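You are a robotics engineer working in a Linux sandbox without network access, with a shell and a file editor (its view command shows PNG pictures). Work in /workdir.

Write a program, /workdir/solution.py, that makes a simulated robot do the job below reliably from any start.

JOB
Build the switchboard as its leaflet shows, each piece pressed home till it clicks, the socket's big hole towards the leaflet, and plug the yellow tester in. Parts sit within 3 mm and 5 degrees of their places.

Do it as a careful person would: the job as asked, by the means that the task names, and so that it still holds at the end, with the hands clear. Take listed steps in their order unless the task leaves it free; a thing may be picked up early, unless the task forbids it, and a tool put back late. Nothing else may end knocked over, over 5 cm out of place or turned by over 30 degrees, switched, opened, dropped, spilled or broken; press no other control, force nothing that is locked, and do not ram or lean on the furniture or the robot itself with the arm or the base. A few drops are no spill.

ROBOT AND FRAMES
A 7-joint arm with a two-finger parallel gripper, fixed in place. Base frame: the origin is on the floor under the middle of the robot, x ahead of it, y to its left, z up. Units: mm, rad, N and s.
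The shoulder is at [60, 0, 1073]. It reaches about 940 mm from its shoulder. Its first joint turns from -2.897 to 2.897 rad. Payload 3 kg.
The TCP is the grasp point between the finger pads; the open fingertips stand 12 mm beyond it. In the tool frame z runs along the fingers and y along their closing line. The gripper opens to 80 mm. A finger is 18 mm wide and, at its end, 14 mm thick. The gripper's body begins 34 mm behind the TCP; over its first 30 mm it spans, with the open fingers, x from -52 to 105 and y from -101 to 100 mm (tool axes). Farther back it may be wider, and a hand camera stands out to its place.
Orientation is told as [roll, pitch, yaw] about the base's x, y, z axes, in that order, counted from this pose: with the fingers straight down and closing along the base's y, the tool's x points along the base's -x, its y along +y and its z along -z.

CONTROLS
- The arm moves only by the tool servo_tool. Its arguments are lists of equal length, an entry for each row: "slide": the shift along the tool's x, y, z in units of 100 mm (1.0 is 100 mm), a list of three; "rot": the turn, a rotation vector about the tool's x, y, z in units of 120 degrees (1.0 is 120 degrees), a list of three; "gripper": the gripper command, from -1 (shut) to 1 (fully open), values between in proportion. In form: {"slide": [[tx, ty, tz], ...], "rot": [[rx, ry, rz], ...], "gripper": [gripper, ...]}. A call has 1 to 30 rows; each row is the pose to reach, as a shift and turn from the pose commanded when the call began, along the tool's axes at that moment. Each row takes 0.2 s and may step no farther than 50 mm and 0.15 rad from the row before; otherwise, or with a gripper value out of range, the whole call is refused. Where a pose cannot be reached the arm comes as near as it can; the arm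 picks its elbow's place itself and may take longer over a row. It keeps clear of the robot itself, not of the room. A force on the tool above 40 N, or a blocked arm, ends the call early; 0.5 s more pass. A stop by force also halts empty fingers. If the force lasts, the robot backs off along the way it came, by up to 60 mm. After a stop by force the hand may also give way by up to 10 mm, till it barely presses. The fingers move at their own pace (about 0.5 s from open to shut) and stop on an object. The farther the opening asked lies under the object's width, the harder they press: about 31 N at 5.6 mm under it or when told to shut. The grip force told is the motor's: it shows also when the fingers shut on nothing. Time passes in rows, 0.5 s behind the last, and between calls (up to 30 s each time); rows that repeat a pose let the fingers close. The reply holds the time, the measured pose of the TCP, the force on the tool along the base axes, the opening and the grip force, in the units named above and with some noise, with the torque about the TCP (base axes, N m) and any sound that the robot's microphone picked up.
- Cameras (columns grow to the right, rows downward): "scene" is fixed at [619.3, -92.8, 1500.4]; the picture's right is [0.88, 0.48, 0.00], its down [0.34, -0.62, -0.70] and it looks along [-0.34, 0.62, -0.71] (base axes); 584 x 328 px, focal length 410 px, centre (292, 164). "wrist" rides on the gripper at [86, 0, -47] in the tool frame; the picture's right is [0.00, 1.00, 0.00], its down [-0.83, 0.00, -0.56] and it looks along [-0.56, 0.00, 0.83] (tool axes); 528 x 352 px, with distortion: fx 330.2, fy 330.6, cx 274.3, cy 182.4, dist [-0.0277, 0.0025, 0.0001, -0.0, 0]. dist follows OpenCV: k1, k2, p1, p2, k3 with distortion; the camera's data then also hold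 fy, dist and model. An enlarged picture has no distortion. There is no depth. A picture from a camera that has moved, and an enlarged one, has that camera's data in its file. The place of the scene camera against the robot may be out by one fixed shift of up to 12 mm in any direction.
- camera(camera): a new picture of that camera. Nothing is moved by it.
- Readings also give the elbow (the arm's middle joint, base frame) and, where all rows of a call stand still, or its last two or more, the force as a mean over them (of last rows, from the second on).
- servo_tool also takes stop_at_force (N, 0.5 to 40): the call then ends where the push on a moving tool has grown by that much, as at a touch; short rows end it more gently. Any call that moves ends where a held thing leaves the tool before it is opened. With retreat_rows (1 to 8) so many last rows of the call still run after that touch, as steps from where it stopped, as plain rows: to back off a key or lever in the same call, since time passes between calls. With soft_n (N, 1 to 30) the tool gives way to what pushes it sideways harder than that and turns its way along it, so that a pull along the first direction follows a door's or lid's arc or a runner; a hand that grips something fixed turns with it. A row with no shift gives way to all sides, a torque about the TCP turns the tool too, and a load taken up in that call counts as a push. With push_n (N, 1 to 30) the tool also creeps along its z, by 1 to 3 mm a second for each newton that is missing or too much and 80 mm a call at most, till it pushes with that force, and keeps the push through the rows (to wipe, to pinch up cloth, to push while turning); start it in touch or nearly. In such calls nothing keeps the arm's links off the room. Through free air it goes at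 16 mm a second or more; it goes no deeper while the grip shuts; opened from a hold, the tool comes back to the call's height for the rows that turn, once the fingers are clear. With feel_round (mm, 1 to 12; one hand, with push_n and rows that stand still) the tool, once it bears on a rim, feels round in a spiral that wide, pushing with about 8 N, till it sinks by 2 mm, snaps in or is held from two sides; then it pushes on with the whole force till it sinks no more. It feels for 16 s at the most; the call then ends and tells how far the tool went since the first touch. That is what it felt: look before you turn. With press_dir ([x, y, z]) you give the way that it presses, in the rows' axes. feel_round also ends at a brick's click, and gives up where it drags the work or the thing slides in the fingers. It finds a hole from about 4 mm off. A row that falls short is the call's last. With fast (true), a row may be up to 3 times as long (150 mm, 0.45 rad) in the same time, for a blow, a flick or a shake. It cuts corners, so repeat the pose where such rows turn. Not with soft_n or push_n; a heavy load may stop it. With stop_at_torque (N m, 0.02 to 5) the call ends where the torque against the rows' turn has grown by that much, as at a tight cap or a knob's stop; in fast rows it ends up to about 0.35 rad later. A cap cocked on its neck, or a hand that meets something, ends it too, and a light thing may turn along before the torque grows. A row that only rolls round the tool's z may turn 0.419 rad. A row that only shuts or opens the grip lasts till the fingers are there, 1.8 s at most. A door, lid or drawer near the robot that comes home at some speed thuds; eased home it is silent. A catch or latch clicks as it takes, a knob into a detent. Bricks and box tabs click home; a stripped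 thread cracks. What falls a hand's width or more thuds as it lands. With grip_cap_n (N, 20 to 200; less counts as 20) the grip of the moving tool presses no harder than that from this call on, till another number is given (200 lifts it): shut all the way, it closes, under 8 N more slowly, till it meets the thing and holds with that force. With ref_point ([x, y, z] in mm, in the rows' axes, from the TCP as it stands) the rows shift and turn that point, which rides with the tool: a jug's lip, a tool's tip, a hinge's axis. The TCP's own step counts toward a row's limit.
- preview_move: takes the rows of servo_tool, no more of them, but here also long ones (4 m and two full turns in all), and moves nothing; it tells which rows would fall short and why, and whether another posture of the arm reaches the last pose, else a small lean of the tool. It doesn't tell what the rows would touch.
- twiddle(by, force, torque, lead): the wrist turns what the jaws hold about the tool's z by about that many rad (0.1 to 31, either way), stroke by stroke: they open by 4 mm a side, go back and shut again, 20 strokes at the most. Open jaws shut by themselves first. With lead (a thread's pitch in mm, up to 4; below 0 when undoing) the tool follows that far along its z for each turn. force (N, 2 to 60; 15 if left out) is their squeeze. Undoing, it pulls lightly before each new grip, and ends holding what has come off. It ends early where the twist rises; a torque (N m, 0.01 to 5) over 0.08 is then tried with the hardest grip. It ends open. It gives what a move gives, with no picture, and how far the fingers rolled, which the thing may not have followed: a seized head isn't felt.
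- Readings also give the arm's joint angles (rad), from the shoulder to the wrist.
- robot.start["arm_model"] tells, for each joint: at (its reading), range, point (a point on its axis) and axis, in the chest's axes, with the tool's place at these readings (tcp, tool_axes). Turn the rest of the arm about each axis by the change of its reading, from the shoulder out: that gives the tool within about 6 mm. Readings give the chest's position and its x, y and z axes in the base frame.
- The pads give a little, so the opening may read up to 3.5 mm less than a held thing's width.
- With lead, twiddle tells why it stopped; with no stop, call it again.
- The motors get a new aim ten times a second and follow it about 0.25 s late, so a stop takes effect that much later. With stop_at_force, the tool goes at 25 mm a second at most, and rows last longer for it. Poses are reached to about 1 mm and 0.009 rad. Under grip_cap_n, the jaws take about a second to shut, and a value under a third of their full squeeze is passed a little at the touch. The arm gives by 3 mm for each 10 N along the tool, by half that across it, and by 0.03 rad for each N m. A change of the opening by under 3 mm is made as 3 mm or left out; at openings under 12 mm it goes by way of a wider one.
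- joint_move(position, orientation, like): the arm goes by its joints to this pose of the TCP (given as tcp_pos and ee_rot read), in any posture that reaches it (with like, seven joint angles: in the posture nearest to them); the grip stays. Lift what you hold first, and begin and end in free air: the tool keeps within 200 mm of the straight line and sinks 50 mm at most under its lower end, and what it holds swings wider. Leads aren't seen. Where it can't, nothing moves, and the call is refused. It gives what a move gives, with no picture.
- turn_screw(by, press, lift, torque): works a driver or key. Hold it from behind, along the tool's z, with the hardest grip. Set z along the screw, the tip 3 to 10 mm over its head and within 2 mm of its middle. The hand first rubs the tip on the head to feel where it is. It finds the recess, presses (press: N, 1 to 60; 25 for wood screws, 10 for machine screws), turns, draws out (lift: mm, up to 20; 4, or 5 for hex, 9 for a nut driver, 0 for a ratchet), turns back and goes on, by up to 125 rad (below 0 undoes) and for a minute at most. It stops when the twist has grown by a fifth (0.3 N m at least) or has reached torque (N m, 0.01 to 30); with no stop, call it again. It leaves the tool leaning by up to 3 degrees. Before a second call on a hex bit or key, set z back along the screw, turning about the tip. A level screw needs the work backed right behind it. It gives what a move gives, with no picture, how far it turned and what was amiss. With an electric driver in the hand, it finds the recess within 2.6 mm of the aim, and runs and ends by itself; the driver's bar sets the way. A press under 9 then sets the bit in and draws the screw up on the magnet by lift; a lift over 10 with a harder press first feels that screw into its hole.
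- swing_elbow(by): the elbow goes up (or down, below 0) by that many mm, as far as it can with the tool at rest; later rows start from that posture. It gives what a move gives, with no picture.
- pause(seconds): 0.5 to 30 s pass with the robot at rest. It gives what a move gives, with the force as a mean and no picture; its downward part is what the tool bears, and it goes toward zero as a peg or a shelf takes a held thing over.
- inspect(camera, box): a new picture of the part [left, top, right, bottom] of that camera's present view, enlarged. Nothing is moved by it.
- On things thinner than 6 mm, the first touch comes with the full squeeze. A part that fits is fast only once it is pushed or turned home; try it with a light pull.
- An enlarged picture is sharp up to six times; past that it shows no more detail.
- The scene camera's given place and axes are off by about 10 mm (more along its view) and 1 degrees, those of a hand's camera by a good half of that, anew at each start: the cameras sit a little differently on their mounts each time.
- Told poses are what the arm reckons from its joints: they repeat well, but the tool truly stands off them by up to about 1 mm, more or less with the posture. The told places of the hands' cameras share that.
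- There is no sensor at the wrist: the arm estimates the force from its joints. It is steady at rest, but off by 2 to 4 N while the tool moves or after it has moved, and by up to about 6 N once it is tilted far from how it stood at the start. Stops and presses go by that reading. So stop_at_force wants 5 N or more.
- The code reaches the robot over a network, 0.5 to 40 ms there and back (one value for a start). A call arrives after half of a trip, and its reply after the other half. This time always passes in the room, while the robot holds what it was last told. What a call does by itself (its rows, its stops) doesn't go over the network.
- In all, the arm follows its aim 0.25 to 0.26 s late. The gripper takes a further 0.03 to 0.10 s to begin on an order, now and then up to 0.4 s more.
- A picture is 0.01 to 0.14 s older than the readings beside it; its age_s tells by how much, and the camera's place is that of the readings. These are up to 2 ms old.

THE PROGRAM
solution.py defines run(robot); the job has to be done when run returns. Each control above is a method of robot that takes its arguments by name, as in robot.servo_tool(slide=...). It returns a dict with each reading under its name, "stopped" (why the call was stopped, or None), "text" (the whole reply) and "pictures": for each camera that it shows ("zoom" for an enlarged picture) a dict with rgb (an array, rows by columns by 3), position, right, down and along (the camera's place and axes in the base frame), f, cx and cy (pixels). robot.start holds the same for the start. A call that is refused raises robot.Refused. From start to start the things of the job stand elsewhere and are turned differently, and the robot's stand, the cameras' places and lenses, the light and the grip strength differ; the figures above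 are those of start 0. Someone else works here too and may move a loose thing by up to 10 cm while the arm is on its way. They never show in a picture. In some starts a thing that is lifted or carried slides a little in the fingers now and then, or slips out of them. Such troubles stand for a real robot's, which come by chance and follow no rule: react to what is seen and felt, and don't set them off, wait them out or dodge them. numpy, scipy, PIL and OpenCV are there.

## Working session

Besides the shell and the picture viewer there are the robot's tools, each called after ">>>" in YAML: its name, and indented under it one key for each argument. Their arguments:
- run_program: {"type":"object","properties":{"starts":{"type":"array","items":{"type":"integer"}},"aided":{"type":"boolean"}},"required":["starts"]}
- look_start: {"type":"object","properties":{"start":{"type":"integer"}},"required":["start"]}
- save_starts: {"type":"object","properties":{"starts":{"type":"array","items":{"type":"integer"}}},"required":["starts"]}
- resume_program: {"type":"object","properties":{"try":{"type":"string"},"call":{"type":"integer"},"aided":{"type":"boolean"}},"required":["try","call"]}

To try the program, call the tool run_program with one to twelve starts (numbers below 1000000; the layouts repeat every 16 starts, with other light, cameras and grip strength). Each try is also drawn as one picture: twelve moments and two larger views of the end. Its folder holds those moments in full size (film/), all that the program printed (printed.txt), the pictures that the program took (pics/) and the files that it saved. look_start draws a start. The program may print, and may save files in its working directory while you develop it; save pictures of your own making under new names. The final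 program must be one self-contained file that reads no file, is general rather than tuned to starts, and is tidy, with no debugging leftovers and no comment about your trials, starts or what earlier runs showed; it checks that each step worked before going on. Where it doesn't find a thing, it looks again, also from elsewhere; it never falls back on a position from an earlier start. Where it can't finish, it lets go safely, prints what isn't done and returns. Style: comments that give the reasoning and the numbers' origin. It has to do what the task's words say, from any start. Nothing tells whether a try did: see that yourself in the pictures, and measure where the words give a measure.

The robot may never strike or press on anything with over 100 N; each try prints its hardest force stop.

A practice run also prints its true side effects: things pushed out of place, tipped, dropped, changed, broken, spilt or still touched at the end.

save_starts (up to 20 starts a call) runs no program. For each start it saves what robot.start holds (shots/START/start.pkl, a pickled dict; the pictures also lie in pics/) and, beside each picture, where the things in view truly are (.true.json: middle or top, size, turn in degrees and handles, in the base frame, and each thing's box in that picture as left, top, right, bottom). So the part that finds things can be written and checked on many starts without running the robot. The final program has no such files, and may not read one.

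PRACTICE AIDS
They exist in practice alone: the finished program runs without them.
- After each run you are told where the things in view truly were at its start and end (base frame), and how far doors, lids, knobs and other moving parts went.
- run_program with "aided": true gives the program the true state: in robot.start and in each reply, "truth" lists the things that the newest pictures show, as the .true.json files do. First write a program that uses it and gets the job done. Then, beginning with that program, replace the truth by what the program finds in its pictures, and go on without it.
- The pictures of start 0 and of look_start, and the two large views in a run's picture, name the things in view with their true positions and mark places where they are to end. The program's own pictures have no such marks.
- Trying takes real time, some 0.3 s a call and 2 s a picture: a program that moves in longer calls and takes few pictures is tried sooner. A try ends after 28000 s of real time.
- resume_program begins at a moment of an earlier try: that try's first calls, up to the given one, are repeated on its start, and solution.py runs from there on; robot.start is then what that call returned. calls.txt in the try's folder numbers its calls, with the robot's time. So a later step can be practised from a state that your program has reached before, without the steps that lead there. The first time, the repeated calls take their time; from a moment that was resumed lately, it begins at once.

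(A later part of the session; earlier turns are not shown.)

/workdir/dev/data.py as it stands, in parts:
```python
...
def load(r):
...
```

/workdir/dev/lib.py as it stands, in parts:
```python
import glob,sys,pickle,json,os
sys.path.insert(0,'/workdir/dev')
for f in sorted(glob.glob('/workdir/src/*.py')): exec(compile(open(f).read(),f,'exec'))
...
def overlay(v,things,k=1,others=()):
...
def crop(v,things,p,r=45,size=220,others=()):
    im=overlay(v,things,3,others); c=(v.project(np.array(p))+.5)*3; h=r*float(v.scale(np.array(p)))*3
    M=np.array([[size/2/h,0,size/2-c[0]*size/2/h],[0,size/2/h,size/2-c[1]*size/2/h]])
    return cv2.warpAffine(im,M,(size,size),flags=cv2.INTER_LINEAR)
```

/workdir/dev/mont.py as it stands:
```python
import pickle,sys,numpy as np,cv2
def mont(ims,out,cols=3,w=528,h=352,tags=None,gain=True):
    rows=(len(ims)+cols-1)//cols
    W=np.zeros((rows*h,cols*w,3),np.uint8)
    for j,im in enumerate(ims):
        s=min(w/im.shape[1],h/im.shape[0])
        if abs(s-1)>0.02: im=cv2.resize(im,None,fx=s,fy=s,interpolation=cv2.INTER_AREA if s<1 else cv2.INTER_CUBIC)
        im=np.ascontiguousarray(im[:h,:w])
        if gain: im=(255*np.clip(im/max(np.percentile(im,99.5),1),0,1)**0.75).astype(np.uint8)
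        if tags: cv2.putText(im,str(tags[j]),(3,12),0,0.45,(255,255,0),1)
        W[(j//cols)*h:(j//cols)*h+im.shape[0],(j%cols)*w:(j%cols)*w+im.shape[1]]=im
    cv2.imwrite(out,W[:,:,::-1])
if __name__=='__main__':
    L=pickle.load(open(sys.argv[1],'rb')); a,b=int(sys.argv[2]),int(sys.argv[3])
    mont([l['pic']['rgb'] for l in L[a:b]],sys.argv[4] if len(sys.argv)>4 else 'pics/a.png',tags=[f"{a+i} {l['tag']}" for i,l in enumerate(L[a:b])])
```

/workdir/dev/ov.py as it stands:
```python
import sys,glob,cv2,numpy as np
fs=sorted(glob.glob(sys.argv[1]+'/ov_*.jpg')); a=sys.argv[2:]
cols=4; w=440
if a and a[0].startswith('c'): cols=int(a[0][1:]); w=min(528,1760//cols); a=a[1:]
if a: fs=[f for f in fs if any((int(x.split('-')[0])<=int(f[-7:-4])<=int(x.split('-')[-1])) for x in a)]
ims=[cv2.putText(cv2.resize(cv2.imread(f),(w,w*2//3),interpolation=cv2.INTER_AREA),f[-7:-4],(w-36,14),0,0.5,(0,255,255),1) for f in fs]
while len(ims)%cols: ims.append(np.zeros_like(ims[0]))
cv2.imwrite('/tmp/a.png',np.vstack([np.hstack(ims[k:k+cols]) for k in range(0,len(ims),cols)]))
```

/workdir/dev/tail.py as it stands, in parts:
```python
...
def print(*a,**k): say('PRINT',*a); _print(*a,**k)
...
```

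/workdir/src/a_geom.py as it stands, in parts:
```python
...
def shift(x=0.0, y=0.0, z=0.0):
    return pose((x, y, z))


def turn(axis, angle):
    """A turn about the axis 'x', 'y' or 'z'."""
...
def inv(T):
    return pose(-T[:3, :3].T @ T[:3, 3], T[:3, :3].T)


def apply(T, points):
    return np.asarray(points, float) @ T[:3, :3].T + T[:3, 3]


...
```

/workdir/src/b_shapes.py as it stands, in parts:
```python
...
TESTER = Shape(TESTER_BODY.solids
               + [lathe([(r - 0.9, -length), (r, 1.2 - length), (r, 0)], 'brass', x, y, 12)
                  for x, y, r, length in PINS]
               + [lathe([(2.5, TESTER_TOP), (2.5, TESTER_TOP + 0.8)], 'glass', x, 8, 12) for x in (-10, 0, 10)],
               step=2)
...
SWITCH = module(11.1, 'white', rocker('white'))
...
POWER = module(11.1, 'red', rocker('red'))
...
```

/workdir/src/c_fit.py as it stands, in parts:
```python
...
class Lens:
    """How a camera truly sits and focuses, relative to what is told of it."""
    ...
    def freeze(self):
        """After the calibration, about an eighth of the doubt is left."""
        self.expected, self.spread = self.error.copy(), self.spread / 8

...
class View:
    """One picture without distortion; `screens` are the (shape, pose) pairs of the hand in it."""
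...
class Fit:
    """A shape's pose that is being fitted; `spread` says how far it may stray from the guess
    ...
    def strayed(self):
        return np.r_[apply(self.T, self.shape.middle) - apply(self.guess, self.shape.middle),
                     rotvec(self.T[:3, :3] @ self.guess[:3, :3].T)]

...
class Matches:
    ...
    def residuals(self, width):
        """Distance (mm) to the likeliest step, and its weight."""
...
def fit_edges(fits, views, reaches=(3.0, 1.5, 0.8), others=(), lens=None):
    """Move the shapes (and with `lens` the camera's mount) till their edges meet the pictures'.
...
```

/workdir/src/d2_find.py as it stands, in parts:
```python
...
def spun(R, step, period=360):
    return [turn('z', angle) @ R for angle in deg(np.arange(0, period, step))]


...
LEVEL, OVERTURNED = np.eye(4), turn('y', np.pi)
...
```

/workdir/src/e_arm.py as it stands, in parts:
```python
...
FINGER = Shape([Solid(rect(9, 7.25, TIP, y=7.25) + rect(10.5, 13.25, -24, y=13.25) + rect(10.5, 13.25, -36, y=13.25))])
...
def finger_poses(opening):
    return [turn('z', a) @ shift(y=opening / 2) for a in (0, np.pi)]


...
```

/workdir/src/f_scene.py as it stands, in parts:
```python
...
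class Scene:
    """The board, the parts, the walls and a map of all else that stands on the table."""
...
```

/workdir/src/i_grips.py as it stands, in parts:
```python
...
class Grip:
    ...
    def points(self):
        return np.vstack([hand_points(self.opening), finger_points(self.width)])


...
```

```bash
cd /workdir; grep -v -- '--- state' runs/014_start3/verbose.txt | cut -c1-150 | head -150
```

```text
28 p8 MAP missing ['tester']
28 p8 PICK circuit breaker [-77. 129.  10.] tilt 86 y w45 l20 d6.5 o59
37 p9  confirm 0.5mm 1.3d
44 p9  w 44.0
44 p9 LAY [-125. -231.   10.]
50 p10  inhand [-0.5 -0.   0.2] [ 0.2 -6.  -0.7] sup 0.67
54 p10  feel short [0.2 0.1 3.1] STOP
56 p10 PICK grid [-212.  -27.   17.] tilt 0 x w48 l0 d5 o52
63 p11  confirm 0.6mm 0.0d
70 p11  w 46.9
70 p11 MOUNT
78 p12  inhand [-2.9 -0.   4. ] [-0.2 -8.8 -0. ] sup 0.52 [0.4 0.3 0.6] 0.65
82 p12  feel short [ 0.9 -0.   7.2] STOP
83 p12  HEARD  snap
83 p12  STOPPED stopped in row 8: it sank and bears again, or is held from two sides; the commanded pose is now the measured one
84 p12  press {'feel_round': 3} [ 0.7 -2.2 -9.1] clicks 1
86 p12 PICK first light switch [ -17. -117.   11.] tilt 84 y w45 l-14 d6.5 o59
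92 p13  confirm 0.0mm 0.0d
92 p13  w 59.0
92 p13 PRINT Looking again: the first light switch is not where it was
92 p13 BACKOUT
111 p19 MAP missing []
111 p19 PICK first light switch [ -17. -118.   10.] tilt 83 y w45 l-7 d6.5 o59
114 p20  confirm 0.9mm 2.3d
121 p20  w 44.0
121 p20 LAY [ -12. -127.    2.]
127 p21  inhand [ 2.1 -0.  -2.9] [-0.3 -2.9 -0.2] sup 0.62
131 p21  feel short [0.  0.  6.1] STOP
131 p21 PRINT Looking again: the first light switch met something on its way to the table
131 p21 BACKOUT
141 p21  feel short [ 0.9 -0.2  3.4] STOP
163 p27 MAP missing []
163 p27 PICK first light switch [  16. -128.   10.] tilt 85 y w45 l7 d19 o59
173 p28  confirm 1.1mm 1.5d
180 p28  w 44.4
180 p28 LAY [  52. -171.   10.]
182 p29  inhand [ 1.  -0.  -0.4] [-0.7  0.6 -0.6] sup 0.60
185 p29  feel short [-0.3  0.1  3.2] STOP
187 p29 PICK first light switch [  45. -155.   12.] tilt 86 y w45 l40 d6.5 o59
196 p30  confirm 2.5mm 1.2d
203 p30  w 44.2
203 p30 LAY [  48. -158.    2.]
209 p31  inhand [-1.6 -0.  -1.1] [-0.2 -5.5 -0.1] sup 0.70
213 p31  feel short [-0.  -0.6  3.6] STOP
215 p31 PICK first light switch [  48. -157.   19.] tilt 0 y w45 l0 d6.5 o59
218 p32  confirm 4.4mm 0.6d
225 p32  w 44.0
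225 p32 MOUNT
233 p33  inhand [-0.7  0.   0.9] [-0.1  0.1 -0. ] sup 0.71 [ 0.2 -0.2  0.2] 0.83
237 p33  feel short [ 0.1 -0.5  8.5] STOP
238 p33  HEARD  snap
238 p33  STOPPED stopped in row 8: it sank and bears again, or is held from two sides; the commanded pose is now the measured one
239 p33  press {'feel_round': 3} [-0.1  0.2 -7.3] clicks 2
241 p33 PICK second light switch [ 130. -187.   11.] tilt 83 y w45 l-14 d19 o59
245 p34  confirm 1.7mm 3.4d
250 p34  w 44.4
250 p34 LAY [ 101. -216.    2.]
254 p35  inhand [0.  0.  0.1] [ 0.6 -0.2  0.5] sup 0.71
258 p35  feel short [-0.4  0.4  2.7] STOP
260 p35 PICK second light switch [ 101. -216.   18.] tilt 0 y w45 l0 d6.5 o59
265 p36  confirm 1.1mm 0.2d
272 p36  w 44.2
272 p36 MOUNT
280 p37  inhand [0.  0.  1.8] [0.5 0.2 0.1] sup 0.72 [ 0.2 -0.1  0.2] 0.81
284 p37  feel short [ 0.1 -0.5  8.4] STOP
285 p37  HEARD  snap
285 p37  STOPPED stopped in row 8: it sank and bears again, or is held from two sides; the commanded pose is now the measured one
286 p37  press {'feel_round': 3} [-0.2  0.  -7.3] clicks 3
288 p37 PICK bell button [-55.  72.  10.] tilt 85 y w45 l7 d6.5 o59
293 p38  confirm 1.0mm 1.3d
300 p38  w 44.0
300 p38 LAY [-104. -172.   10.]
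304 p38  HEARD  thud
304 p38  STOPPED stopped in row 3: the held thing left the tool; the commanded pose is now the measured one
304 p38 PRINT Looking again: a move was stopped: stopped in row 3: the held thing left the tool; the commanded pose is now the measured one
304 p38 BACKOUT
325 p44 MAP missing []
325 p44 PICK bell button [-102. -198.   11.] tilt 85 y w42 l-30 d10 o56
330 p45  confirm 1.6mm 0.9d
337 p45  w 40.9
337 p45 LAY [  73. -212.    2.]
343 p46  inhand [ 0.7 -0.  -0.5] [-0.2 -1.3 -0.6] sup 0.72
347 p46  feel short [ 0.6 -0.4  2.5] STOP
349 p46 PICK bell button [  73. -211.   18.] tilt 0 y w45 l0 d6.5 o59
353 p47  confirm 0.9mm 0.1d
360 p47  w 44.2
360 p47 MOUNT
368 p48  inhand [-0.5  0.  -0.1] [ 0.1 -0.2  0.1] sup 0.75 [ 0.3 -0.1  0.2] 0.80
372 p48  feel short [ 0.7 -0.1 12.9] STOP
373 p48  HEARD  snap
373 p48  STOPPED stopped in row 8: it sank and bears again, or is held from two sides; the commanded pose is now the measured one
374 p48  press {'feel_round': 3} [ -0.1  -0.2 -12.1] clicks 4
376 p48 PICK circuit breaker [-135. -245.   11.] tilt 80 y w45 l-7 d16 o59
382 p49  confirm 0.5mm 2.4d
389 p49  w 44.4
389 p49 LAY [-135. -241.    2.]
393 p50  inhand [-0.3 -0.  -0.7] [ 0.3 -1.6 -0.2] sup 0.57
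397 p50  feel short [ 0.1 -0.3  3.2] STOP
399 p50 PICK circuit breaker [-135. -241.   18.] tilt 0 y w45 l0 d6.5 o59
404 p51  confirm 1.9mm 0.6d
411 p51  w 44.2
411 p51 MOUNT
420 p52  inhand [-0.2  0.   0.4] [0.2 1.9 0.1] sup 0.79 [ 0.3 -0.2  0.1] 0.79
424 p52  feel short [ 0.1 -0.6 15.3] STOP
425 p52  HEARD  snap
425 p52  STOPPED stopped in row 8: it sank and bears again, or is held from two sides; the commanded pose is now the measured one
426 p52  press {'feel_round': 3} [  0.8   0.3 -14.5] clicks 5
428 p52 PICK pilot lamp [ 123. -103.   10.] tilt 87 y w45 l-14 d19 o59
432 p53  confirm 1.5mm 0.5d
439 p53  w 44.4
439 p53 LAY [ 102. -156.    2.]
444 p54  inhand [ 0.1  0.  -0.4] [-0.  -2.9  0.2] sup 0.78
448 p54  feel short [-0.1 -0.3  1.5] STOP
450 p54 PICK pilot lamp [ 102. -156.   17.] tilt 0 y w45 l0 d6.5 o59
455 p55  confirm 1.8mm 0.4d
462 p55  w 45.1
462 p55 MOUNT
472 p56  inhand [0.6 0.  4.4] [-0.2 -0.5  0. ] sup 0.80 [ 0.3 -0.   0.3] 0.78
476 p56  feel short [0.5 0.2 7.8] STOP
477 p56  HEARD  snap
477 p56  STOPPED stopped in row 8: it sank and bears again, or is held from two sides; the commanded pose is now the measured one
478 p56  press {'feel_round': 3} [ 0.5 -0.4 -8.1] clicks 6
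480 p56 PICK power switch [ -27. -224.   11.] tilt 83 y w45 l-14 d19 o59
484 p57  confirm 0.8mm 1.4d
491 p57  w 44.2
491 p57 LAY [ -19. -186.    2.]
495 p58  inhand [-0.6  0.  -0.5] [ 0.6 -2.6  0.1] sup 0.75
499 p58  feel short [1.  0.3 2.4] STOP
501 p58 PICK power switch [ -19. -186.   18.] tilt 0 y w45 l0 d6.5 o59
505 p59  confirm 1.0mm 0.3d
512 p59  w 44.2
512 p59 MOUNT
519 p60  inhand [0.4 0.  0.1] [-0.1 -0.4 -0.1] sup 0.76 [ 0.3 -0.1  0.2] 0.75
523 p60  feel short [ 0.2 -0.4  8.1] STOP
524 p60  HEARD  snap
524 p60  STOPPED stopped in row 8: it sank and bears again, or is held from two sides; the commanded pose is now the measured one
525 p60  press {'feel_round': 3} [ 0.1  0.5 -6.5] clicks 7
527 p60 PICK socket [ 13. 110.  14.] tilt 1 y w45 l-7 d6.5 o59
530 p61  confirm 0.9mm 1.4d
537 p61  w 44.7
537 p61 MOUNT
545 p62  inhand [ 0.1 -0.   0. ] [-0.   0.3 -0.1] sup 0.84 [0.3 0.1 0.3] 0.87
550 p62  HEARD  snap
551 p62  press {'soft_n': 3} [-0.4  0.2 -1.1] clicks 8
553 p62 PICK cover [256. -89.   9.] tilt 5 y w22 l0 d5.5 o36
557 p63  confirm 1.2mm 1.4d
564 p63  w 21.8
564 p63 MOUNT
572 p64  inhand [ 0.  -0.   0.3] [ 0.6 -0.9  0.2] sup 0.75 [ 0.5 -0.2  0. ] 0.65
576 p64  feel short [0.  0.6 9.6] STOP
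```

View /workdir/runs/014_start3/film.png

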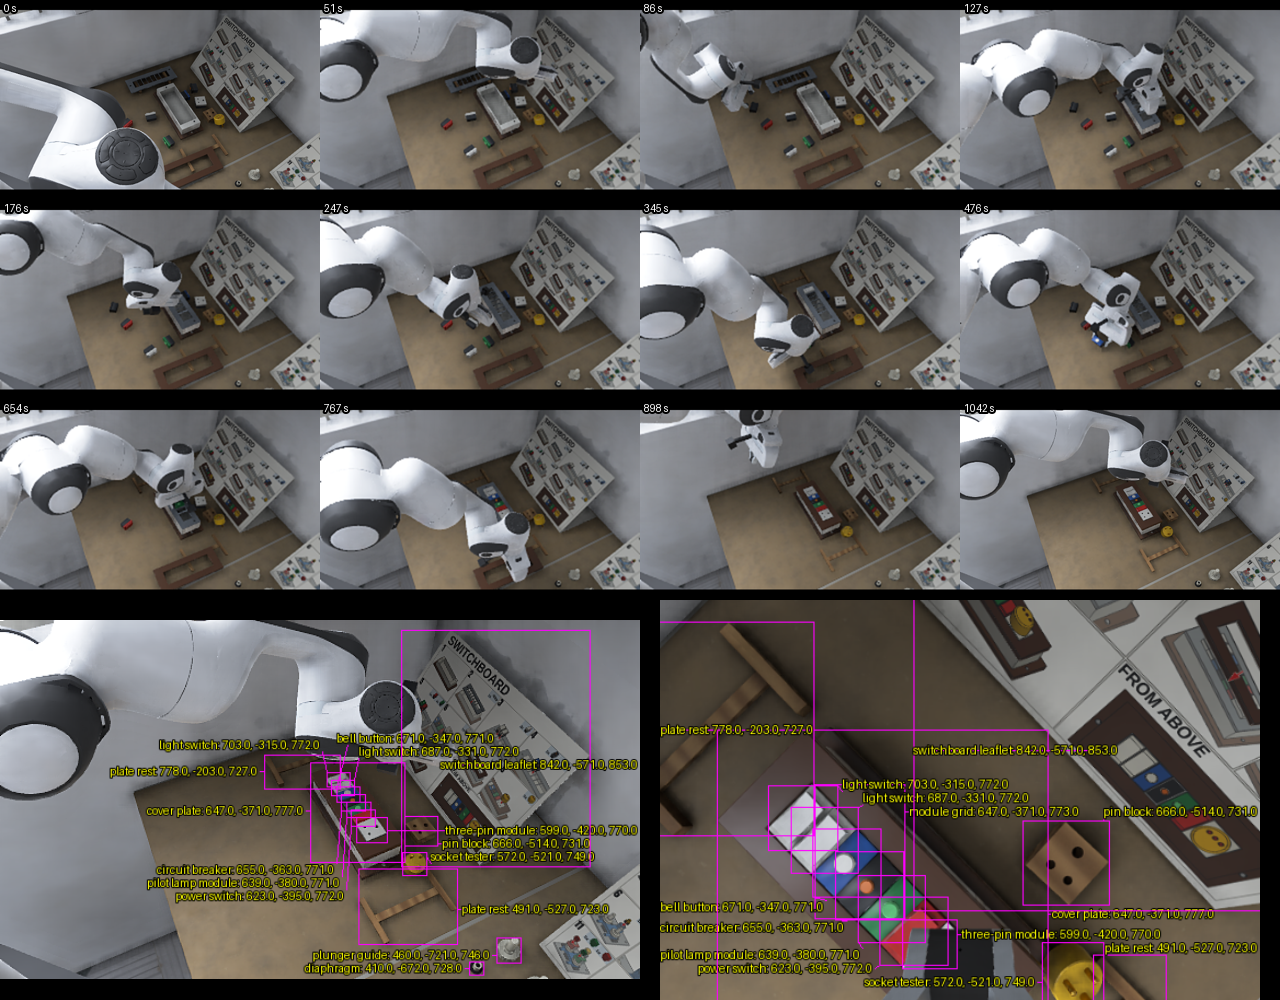

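```bash
cd /workdir; grep -v -- '--- state' runs/014_start3/verbose.txt | cut -c1-150 | sed -n '151,175p'; grep -c . runs/014_start3/verbose.txt;  python dev/ov.py runs/014_start3 12-13 20-21 33 38 56 63-70; ls runs/014_start3/ | grep ov_ | tail -3
```

```text
578 p64 PRESS
584 p64  feel short [ 0.4 -0.2  4.5] STOP
585 p64  HEARD  snap
586 p64  press {} [ 0.1 -0.5 -1.2] clicks 9
587 p64 PRINT Looking again: there is no way to take the tester
587 p64 BACKOUT
606 p70 MAP missing []
606 p70 PRINT Looking again: there is no way to take the tester
606 p70 BACKOUT
625 p76 MAP missing []
625 p76 DRAG tester [136. 128.  24.] tilt 168 [40. -4.  0.]
630 p77  confirm 0.8mm 1.3d
632 p77  feel short [ 0.5 -0.1  4.7] STOP
643 p79  examine [166. 126.  25.] tilt 168
643 p79 PRINT Looking again: the tester is not where it was
643 p79 BACKOUT
661 p85 MAP missing []
661 p85 PRINT Looking again: there is no way to take the tester
661 p85 BACKOUT
680 p91 MAP missing []
680 p91 PRINT Looking again: there is no way to take the tester
680 p91 BACKOUT
699 p97 MAP missing []
699 p97 PRINT Looking again: there is no way to take the tester
699 p97 BACKOUT
213
ov_064.jpg
ov_077.jpg
ov_079.jpg
```

View /tmp/a.png

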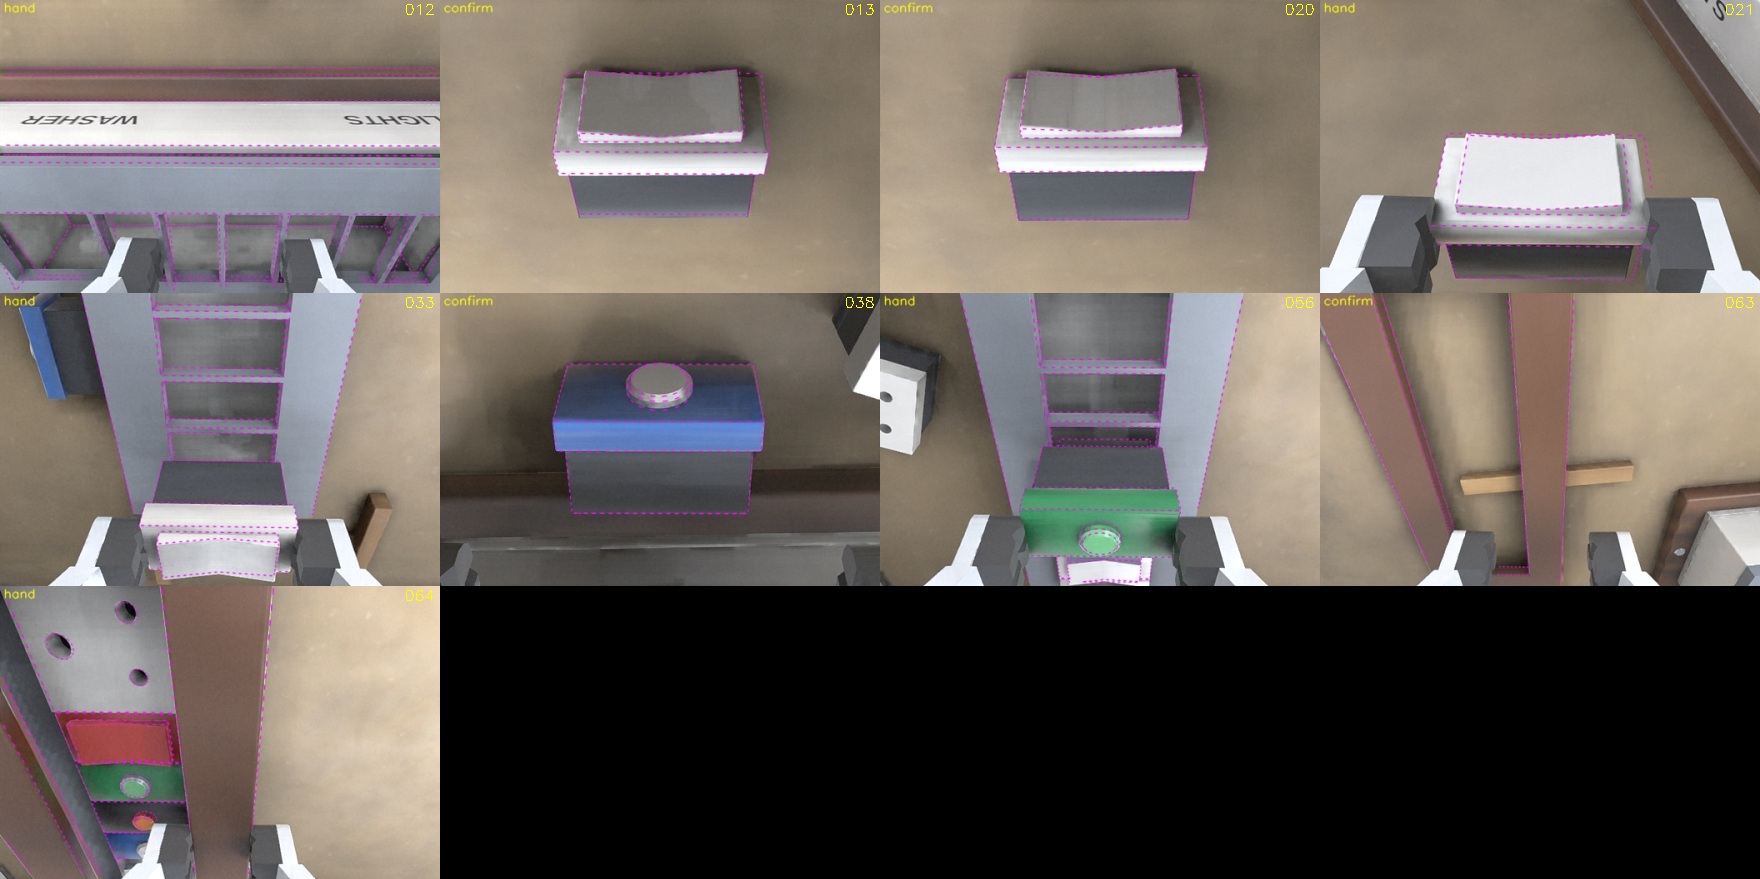

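```bash
cd /workdir/dev; cat >> lib.py <<'E'
def runlog(r):
    L=pickle.load(open(f'/workdir/runs/{r}/log.pkl','rb')); out=[]
    for e in L:
        lens=Lens(); lens.error=L[-1]['lens'].copy(); lens.freeze()
        v=View(e['pic'],lens,[(FINGER,e['T']@T) for T in finger_poses(e['opening'])]); v.e=e; out.append(v)
    return out
def runscene(r,call=None):
    S=pickle.load(open(f'/workdir/runs/{r}/states.pkl','rb')); st=S[max(k for k in S if call is None or k<=call)]
    s=Scene(st['scene']['board']); s.__dict__.update(st['scene']); s.clutter=s.clutter.astype(np.float32)
    for p,d in zip(s.parts+[s.block],st['parts']): p.__dict__.update(d)
    return s
E
cat > /tmp/t1.py <<'E'
import sys; sys.path.insert(0,'/workdir/dev')
from lib import *
V=runlog('014_start3'); S=runscene('014_start3',625); p=S.parts[9]; ims=[]
for k in [0,2,4,7,8,71,72,75,76,77,78,79,80,84,85]:
    v=V[k]; ims.append(cv2.putText(crop(v,[(TESTER,p.T)] if 70<k<78 else [],p.middle+([0,0,0] if k<78 else S.board[:3,:3]@[20,-30,0]),60 if k<78 else 90,300),str(k),(3,14),0,.5,(255,255,0)))
cv2.imwrite('/tmp/a.png',np.vstack([np.hstack(ims[k:k+5]) for k in (0,5,10)])[...,::-1])
E
python /tmp/t1.py
```

```text
(no output)
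```

View /tmp/a.png

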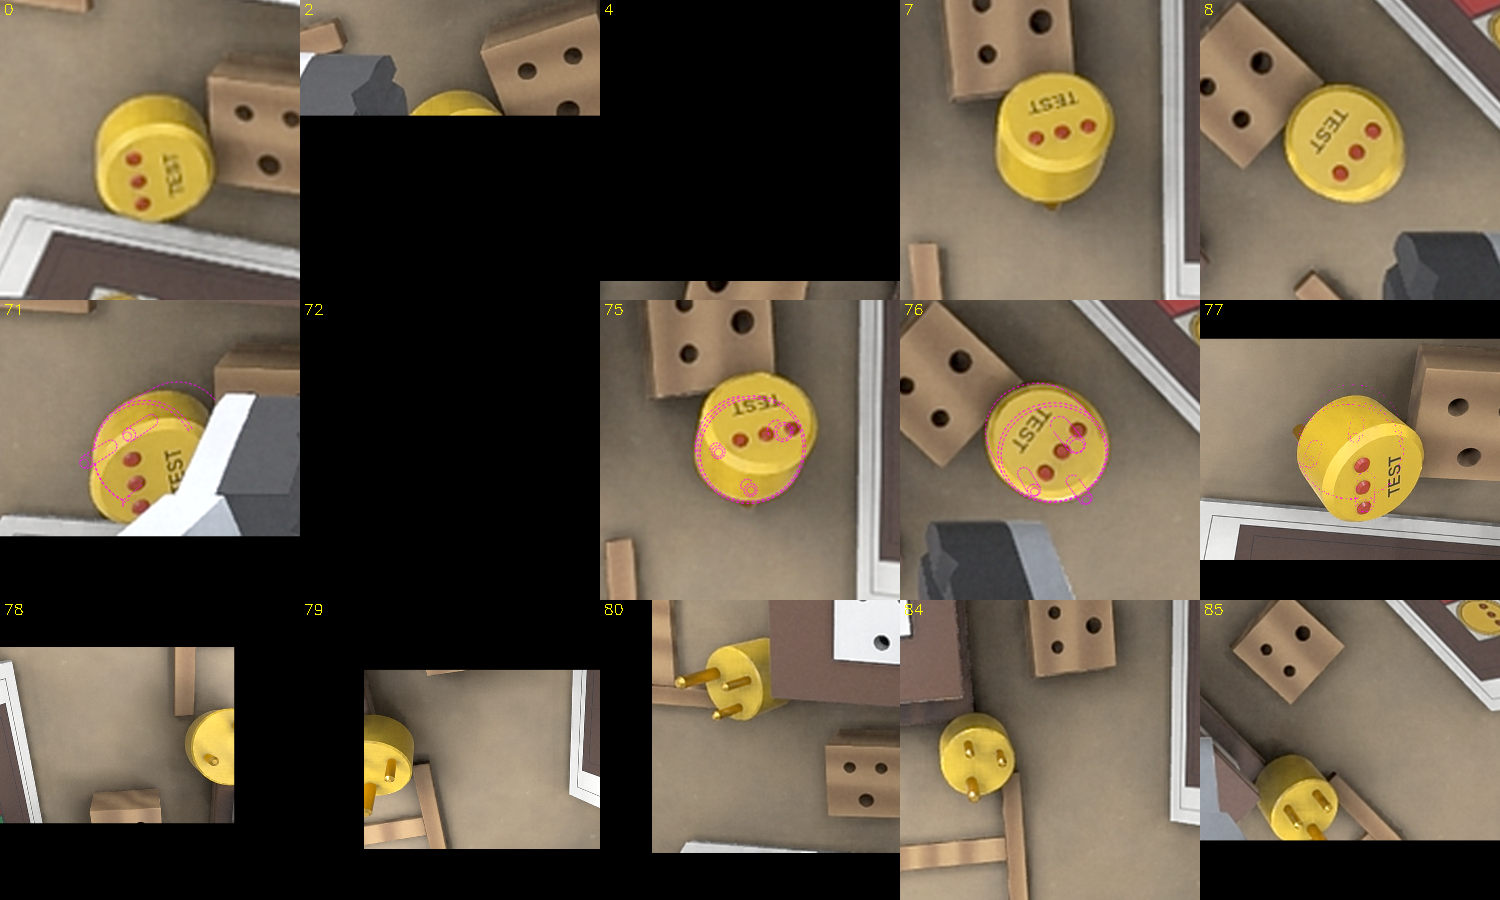

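```bash
cd /workdir/dev; export OMP_NUM_THREADS=1 OPENBLAS_NUM_THREADS=1; cat > /tmp/t1.py <<'E'
import sys,time; sys.path.insert(0,'/workdir/dev')
from lib import *
V=runlog('014_start3'); ims=[]
for k,v in enumerate(V):
    if v.e.get('tag')!='hand': continue
    nm,T=v.e['things'][0]; shape=globals()[nm]; H=v.e['T']; R=H[:3,:3]; res=[]; t0=time.time()
    for dx,dz,a in [(0,0,0),(3,0,0),(-3,0,0),(0,3,0),(0,-3,0),(0,0,.14),(0,0,-.14),(3,-3,0),(-3,3,0),(3,-4,.14),(-3,4,-.14)]:
        v.lens.error=v.lens.expected.copy()
        G=H@shift(dx,0,dz+7)@turn('y',a)@shift(z=-7)@inv(H)@T
        f=Fit(shape,T,(5,.15,5,.03,.15,.03),R); f.T=G; fit_edges([f],[v],(3,1.5,.8),lens=v.lens); d=f.strayed()
        res.append((f.support,(d[:3]@R)[[0,2]].round(1),np.degrees(d[3:]@R)[1].round(1),(v.lens.error-v.lens.expected)[0].round(1),f.T,v.lens.error.copy()))
    b=max(res,key=lambda r:r[0]); print(k,nm,'%.2f'%res[0][0],*res[0][1:4],'best %.2f'%b[0],*b[1:4],'n',sum(r[0]>b[0]-.02 for r in res),round(time.time()-t0,1))
    if k in (10,12,21,31): v.lens.error=b[5]; ims.append(overlay(v,[(shape,b[4])],1.6))
cv2.imwrite('/tmp/a.png',np.vstack([np.hstack(ims[k:k+2]) for k in (0,2)])[...,::-1])
E
python /tmp/t1.py
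```

```text
10 BREAKER 0.68 [-0.1  0. ] 0.1 0.1 best 0.68 [-0.1  0.1] 0.0 0.1 n 11 0.1
12 GRID 0.54 [-0.3 -0.4] -0.3 0.3 best 0.82 [ 3.2 -0.2] 8.7 0.5 n 1 0.2
21 SWITCH 0.74 [-3.4  2.2] -1.3 0.9 best 0.74 [-3.5  2.2] -1.3 0.9 n 8 0.1
29 SWITCH 0.63 [0.  0.1] 0.1 0.2 best 0.63 [0.  0.1] 0.1 0.2 n 9 0.1
31 SWITCH 0.76 [ 0.  -0.8] -4.2 0.1 best 0.76 [ 0.  -0.8] -4.1 0.1 n 11 0.1
33 SWITCH 0.71 [ 0.2 -0.5] -0.0 -0.1 best 0.71 [ 0.2 -0.5] -0.0 -0.1 n 11 0.1
35 SWITCH 0.73 [ 0.2 -0.2] -0.1 -0.1 best 0.73 [ 0.2 -0.2] -0.1 -0.1 n 10 0.1
37 SWITCH 0.70 [ 0.1 -0.5] -0.1 -0.0 best 0.71 [ 0.1 -0.5] -0.1 -0.0 n 11 0.1
46 BELL 0.80 [-0.3  0.2] 0.0 0.3 best 0.80 [-0.3  0.2] 0.0 0.3 n 9 0.1
48 BELL 0.76 [-0.1 -0.3] -0.0 -0.1 best 0.76 [-0.1 -0.3] -0.0 -0.1 n 11 0.1
50 BREAKER 0.67 [ 1.  -1.4] -3.7 0.4 best 0.77 [-0.8 -0.1] -5.8 0.5 n 6 0.1
52 BREAKER 0.79 [-0.1 -0.2] 0.0 -0.1 best 0.79 [-0.1 -0.2] 0.0 -0.1 n 9 0.1
54 LAMP 0.82 [ 0.2 -0.4] -1.2 0.0 best 0.82 [ 0.2 -0.4] -1.2 0.0 n 11 0.1
56 LAMP 0.78 [-0.1 -0.3] 0.0 0.1 best 0.78 [-0.1 -0.3] 0.0 0.1 n 11 0.1
58 POWER 0.77 [ 0.1 -0.1] -0.2 -0.0 best 0.77 [ 0.1 -0.1] -0.2 -0.0 n 10 0.1
60 POWER 0.77 [ 0.  -0.5] -0.0 0.1 best 0.77 [ 0.  -0.5] -0.0 0.1 n 11 0.1
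62 SOCKET 0.84 [-0.2 -0.4] -0.1 0.3 best 0.84 [-0.2 -0.4] -0.1 0.3 n 11 0.1
64 COVER 0.77 [0.1 0. ] -0.0 0.3 best 0.77 [0.1 0. ] -0.0 0.3 n 6 0.1
```

View /tmp/a.png

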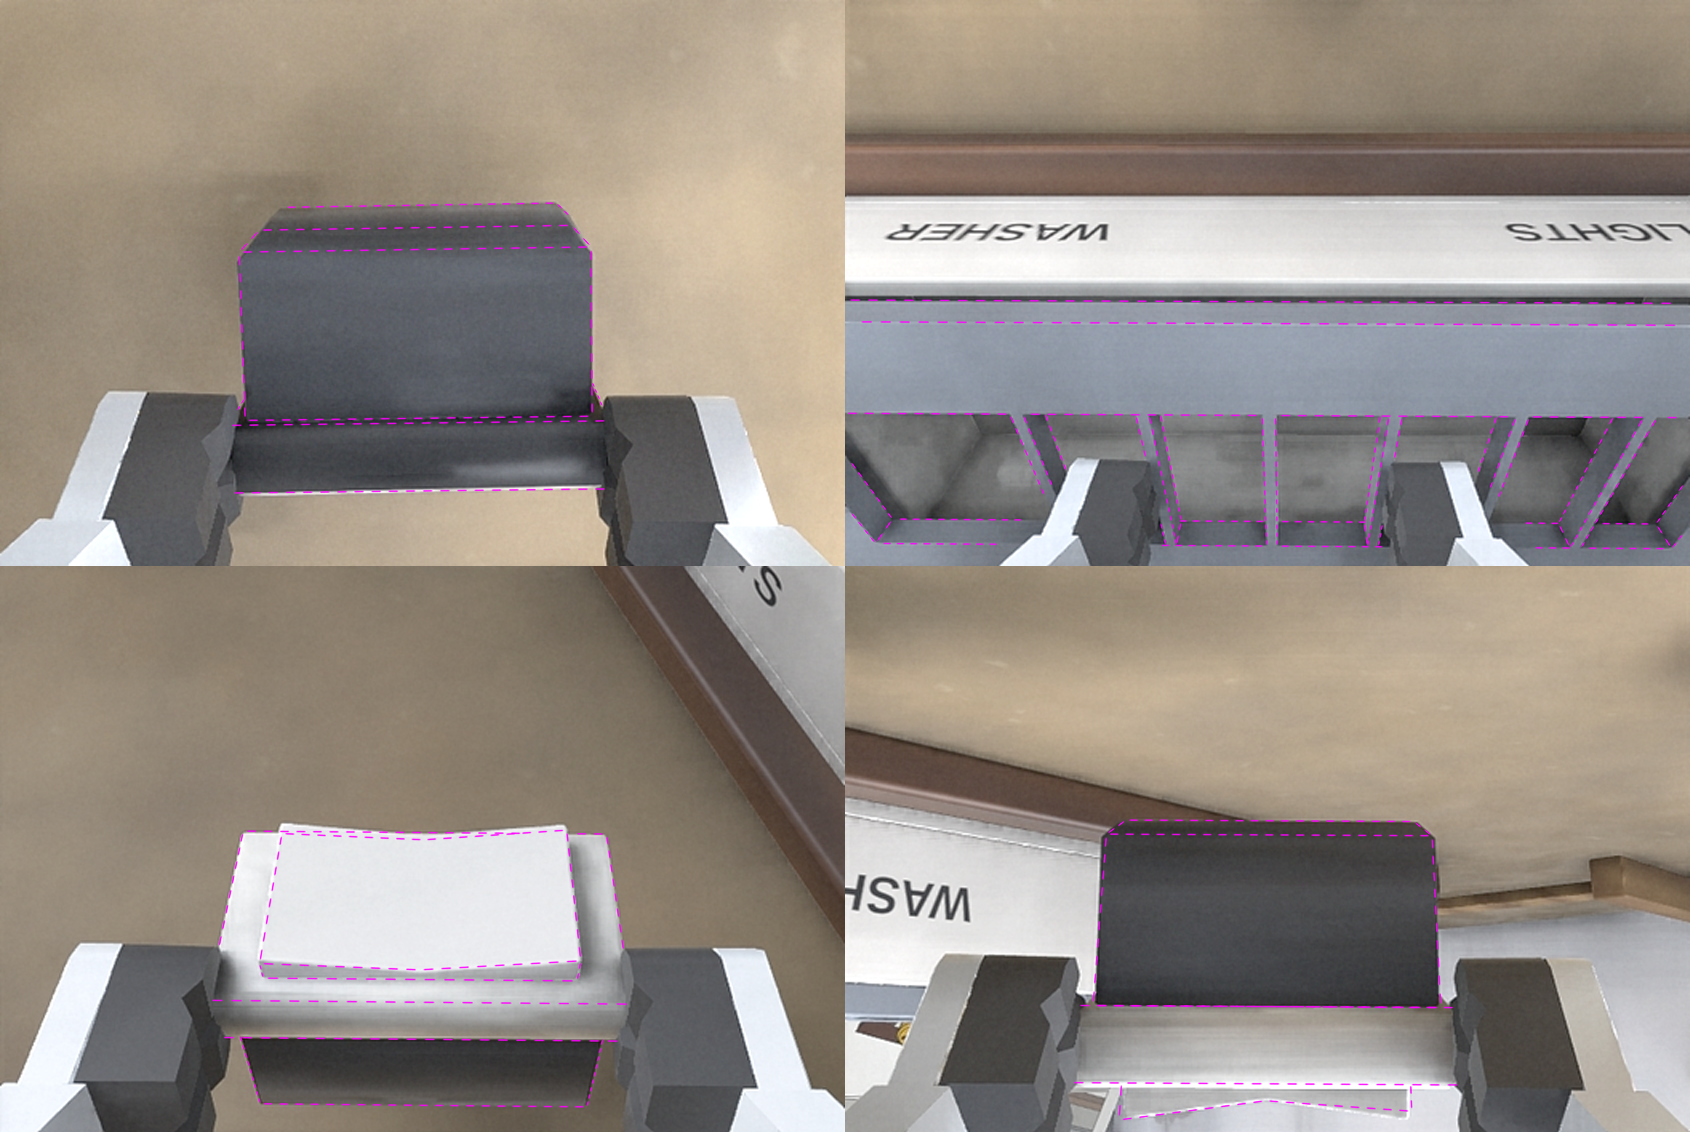

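```bash
cd /workdir/dev; export OMP_NUM_THREADS=1 OPENBLAS_NUM_THREADS=1; cat > /tmp/t1.py <<'E'
import sys,time; sys.path.insert(0,'/workdir/dev')
from lib import *
V=runlog('014_start3'); ims=[]
for k,v in enumerate(V):
    if v.e.get('tag') not in('hand','confirm'): continue
    nm,T=v.e['things'][0]; shape=globals()[nm]
    if shape not in (SWITCH,POWER): continue
    out=[]
    for s in spun(LEVEL,180):
        f=Fit(shape,T@s,(3,3,3,.1,.1,.1)); m=fit_edges([f],[v],(3,1.5,.8,.8))[0][1]
        r=shape.points[m.index][:,2]>31.5
        out.append('%.3f/%.3f'%(f.support,(m.residuals(0.3)[1]*m.lengths)[r].sum()/max(m.lengths[r].sum(),1)))
    print(k,nm,v.e['tag'],*out)
E
python /tmp/t1.py
```

```text
13 SWITCH confirm 0.802/0.565 0.792/0.491
20 SWITCH confirm 0.807/0.544 0.804/0.534
21 SWITCH hand 0.722/0.387 0.724/0.409
28 SWITCH confirm 0.788/0.465 0.796/0.492
29 SWITCH hand 0.670/0.690 0.614/0.611
30 SWITCH confirm 0.832/0.251 0.840/0.325
31 SWITCH hand 0.750/0.399 0.752/0.445
32 SWITCH confirm 0.693/0.383 0.697/0.434
33 SWITCH hand 0.714/0.461 0.716/0.471
34 SWITCH confirm 0.847/0.499 0.835/0.459
35 SWITCH hand 0.718/0.586 0.732/0.601
36 SWITCH confirm 0.712/0.469 0.709/0.443
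37 SWITCH hand 0.707/0.495 0.710/0.560
57 POWER confirm 0.823/0.474 0.821/0.440
58 POWER hand 0.767/0.583 0.768/0.599
59 POWER confirm 0.796/0.513 0.794/0.507
60 POWER hand 0.770/0.572 0.766/0.598
```

```bash
cd /workdir/dev; cat > /tmp/t1.py <<'E'
import sys,time; sys.path.insert(0,'/workdir/dev')
from lib import *
V=runlog('014_start3'); ims=[]
for k in (13,29,31,34,35,57,58,60):
    v=V[k]; nm,T=v.e['things'][0]
    c=crop(v,[],apply(T,(0,0,32)),26,440); ims.append(c[100:340])
cv2.imwrite('/tmp/a.png',np.vstack([np.hstack(ims[k:k+4]) for k in (0,4)])[...,::-1])
E
python /tmp/t1.py
```

```text
(no output)
```

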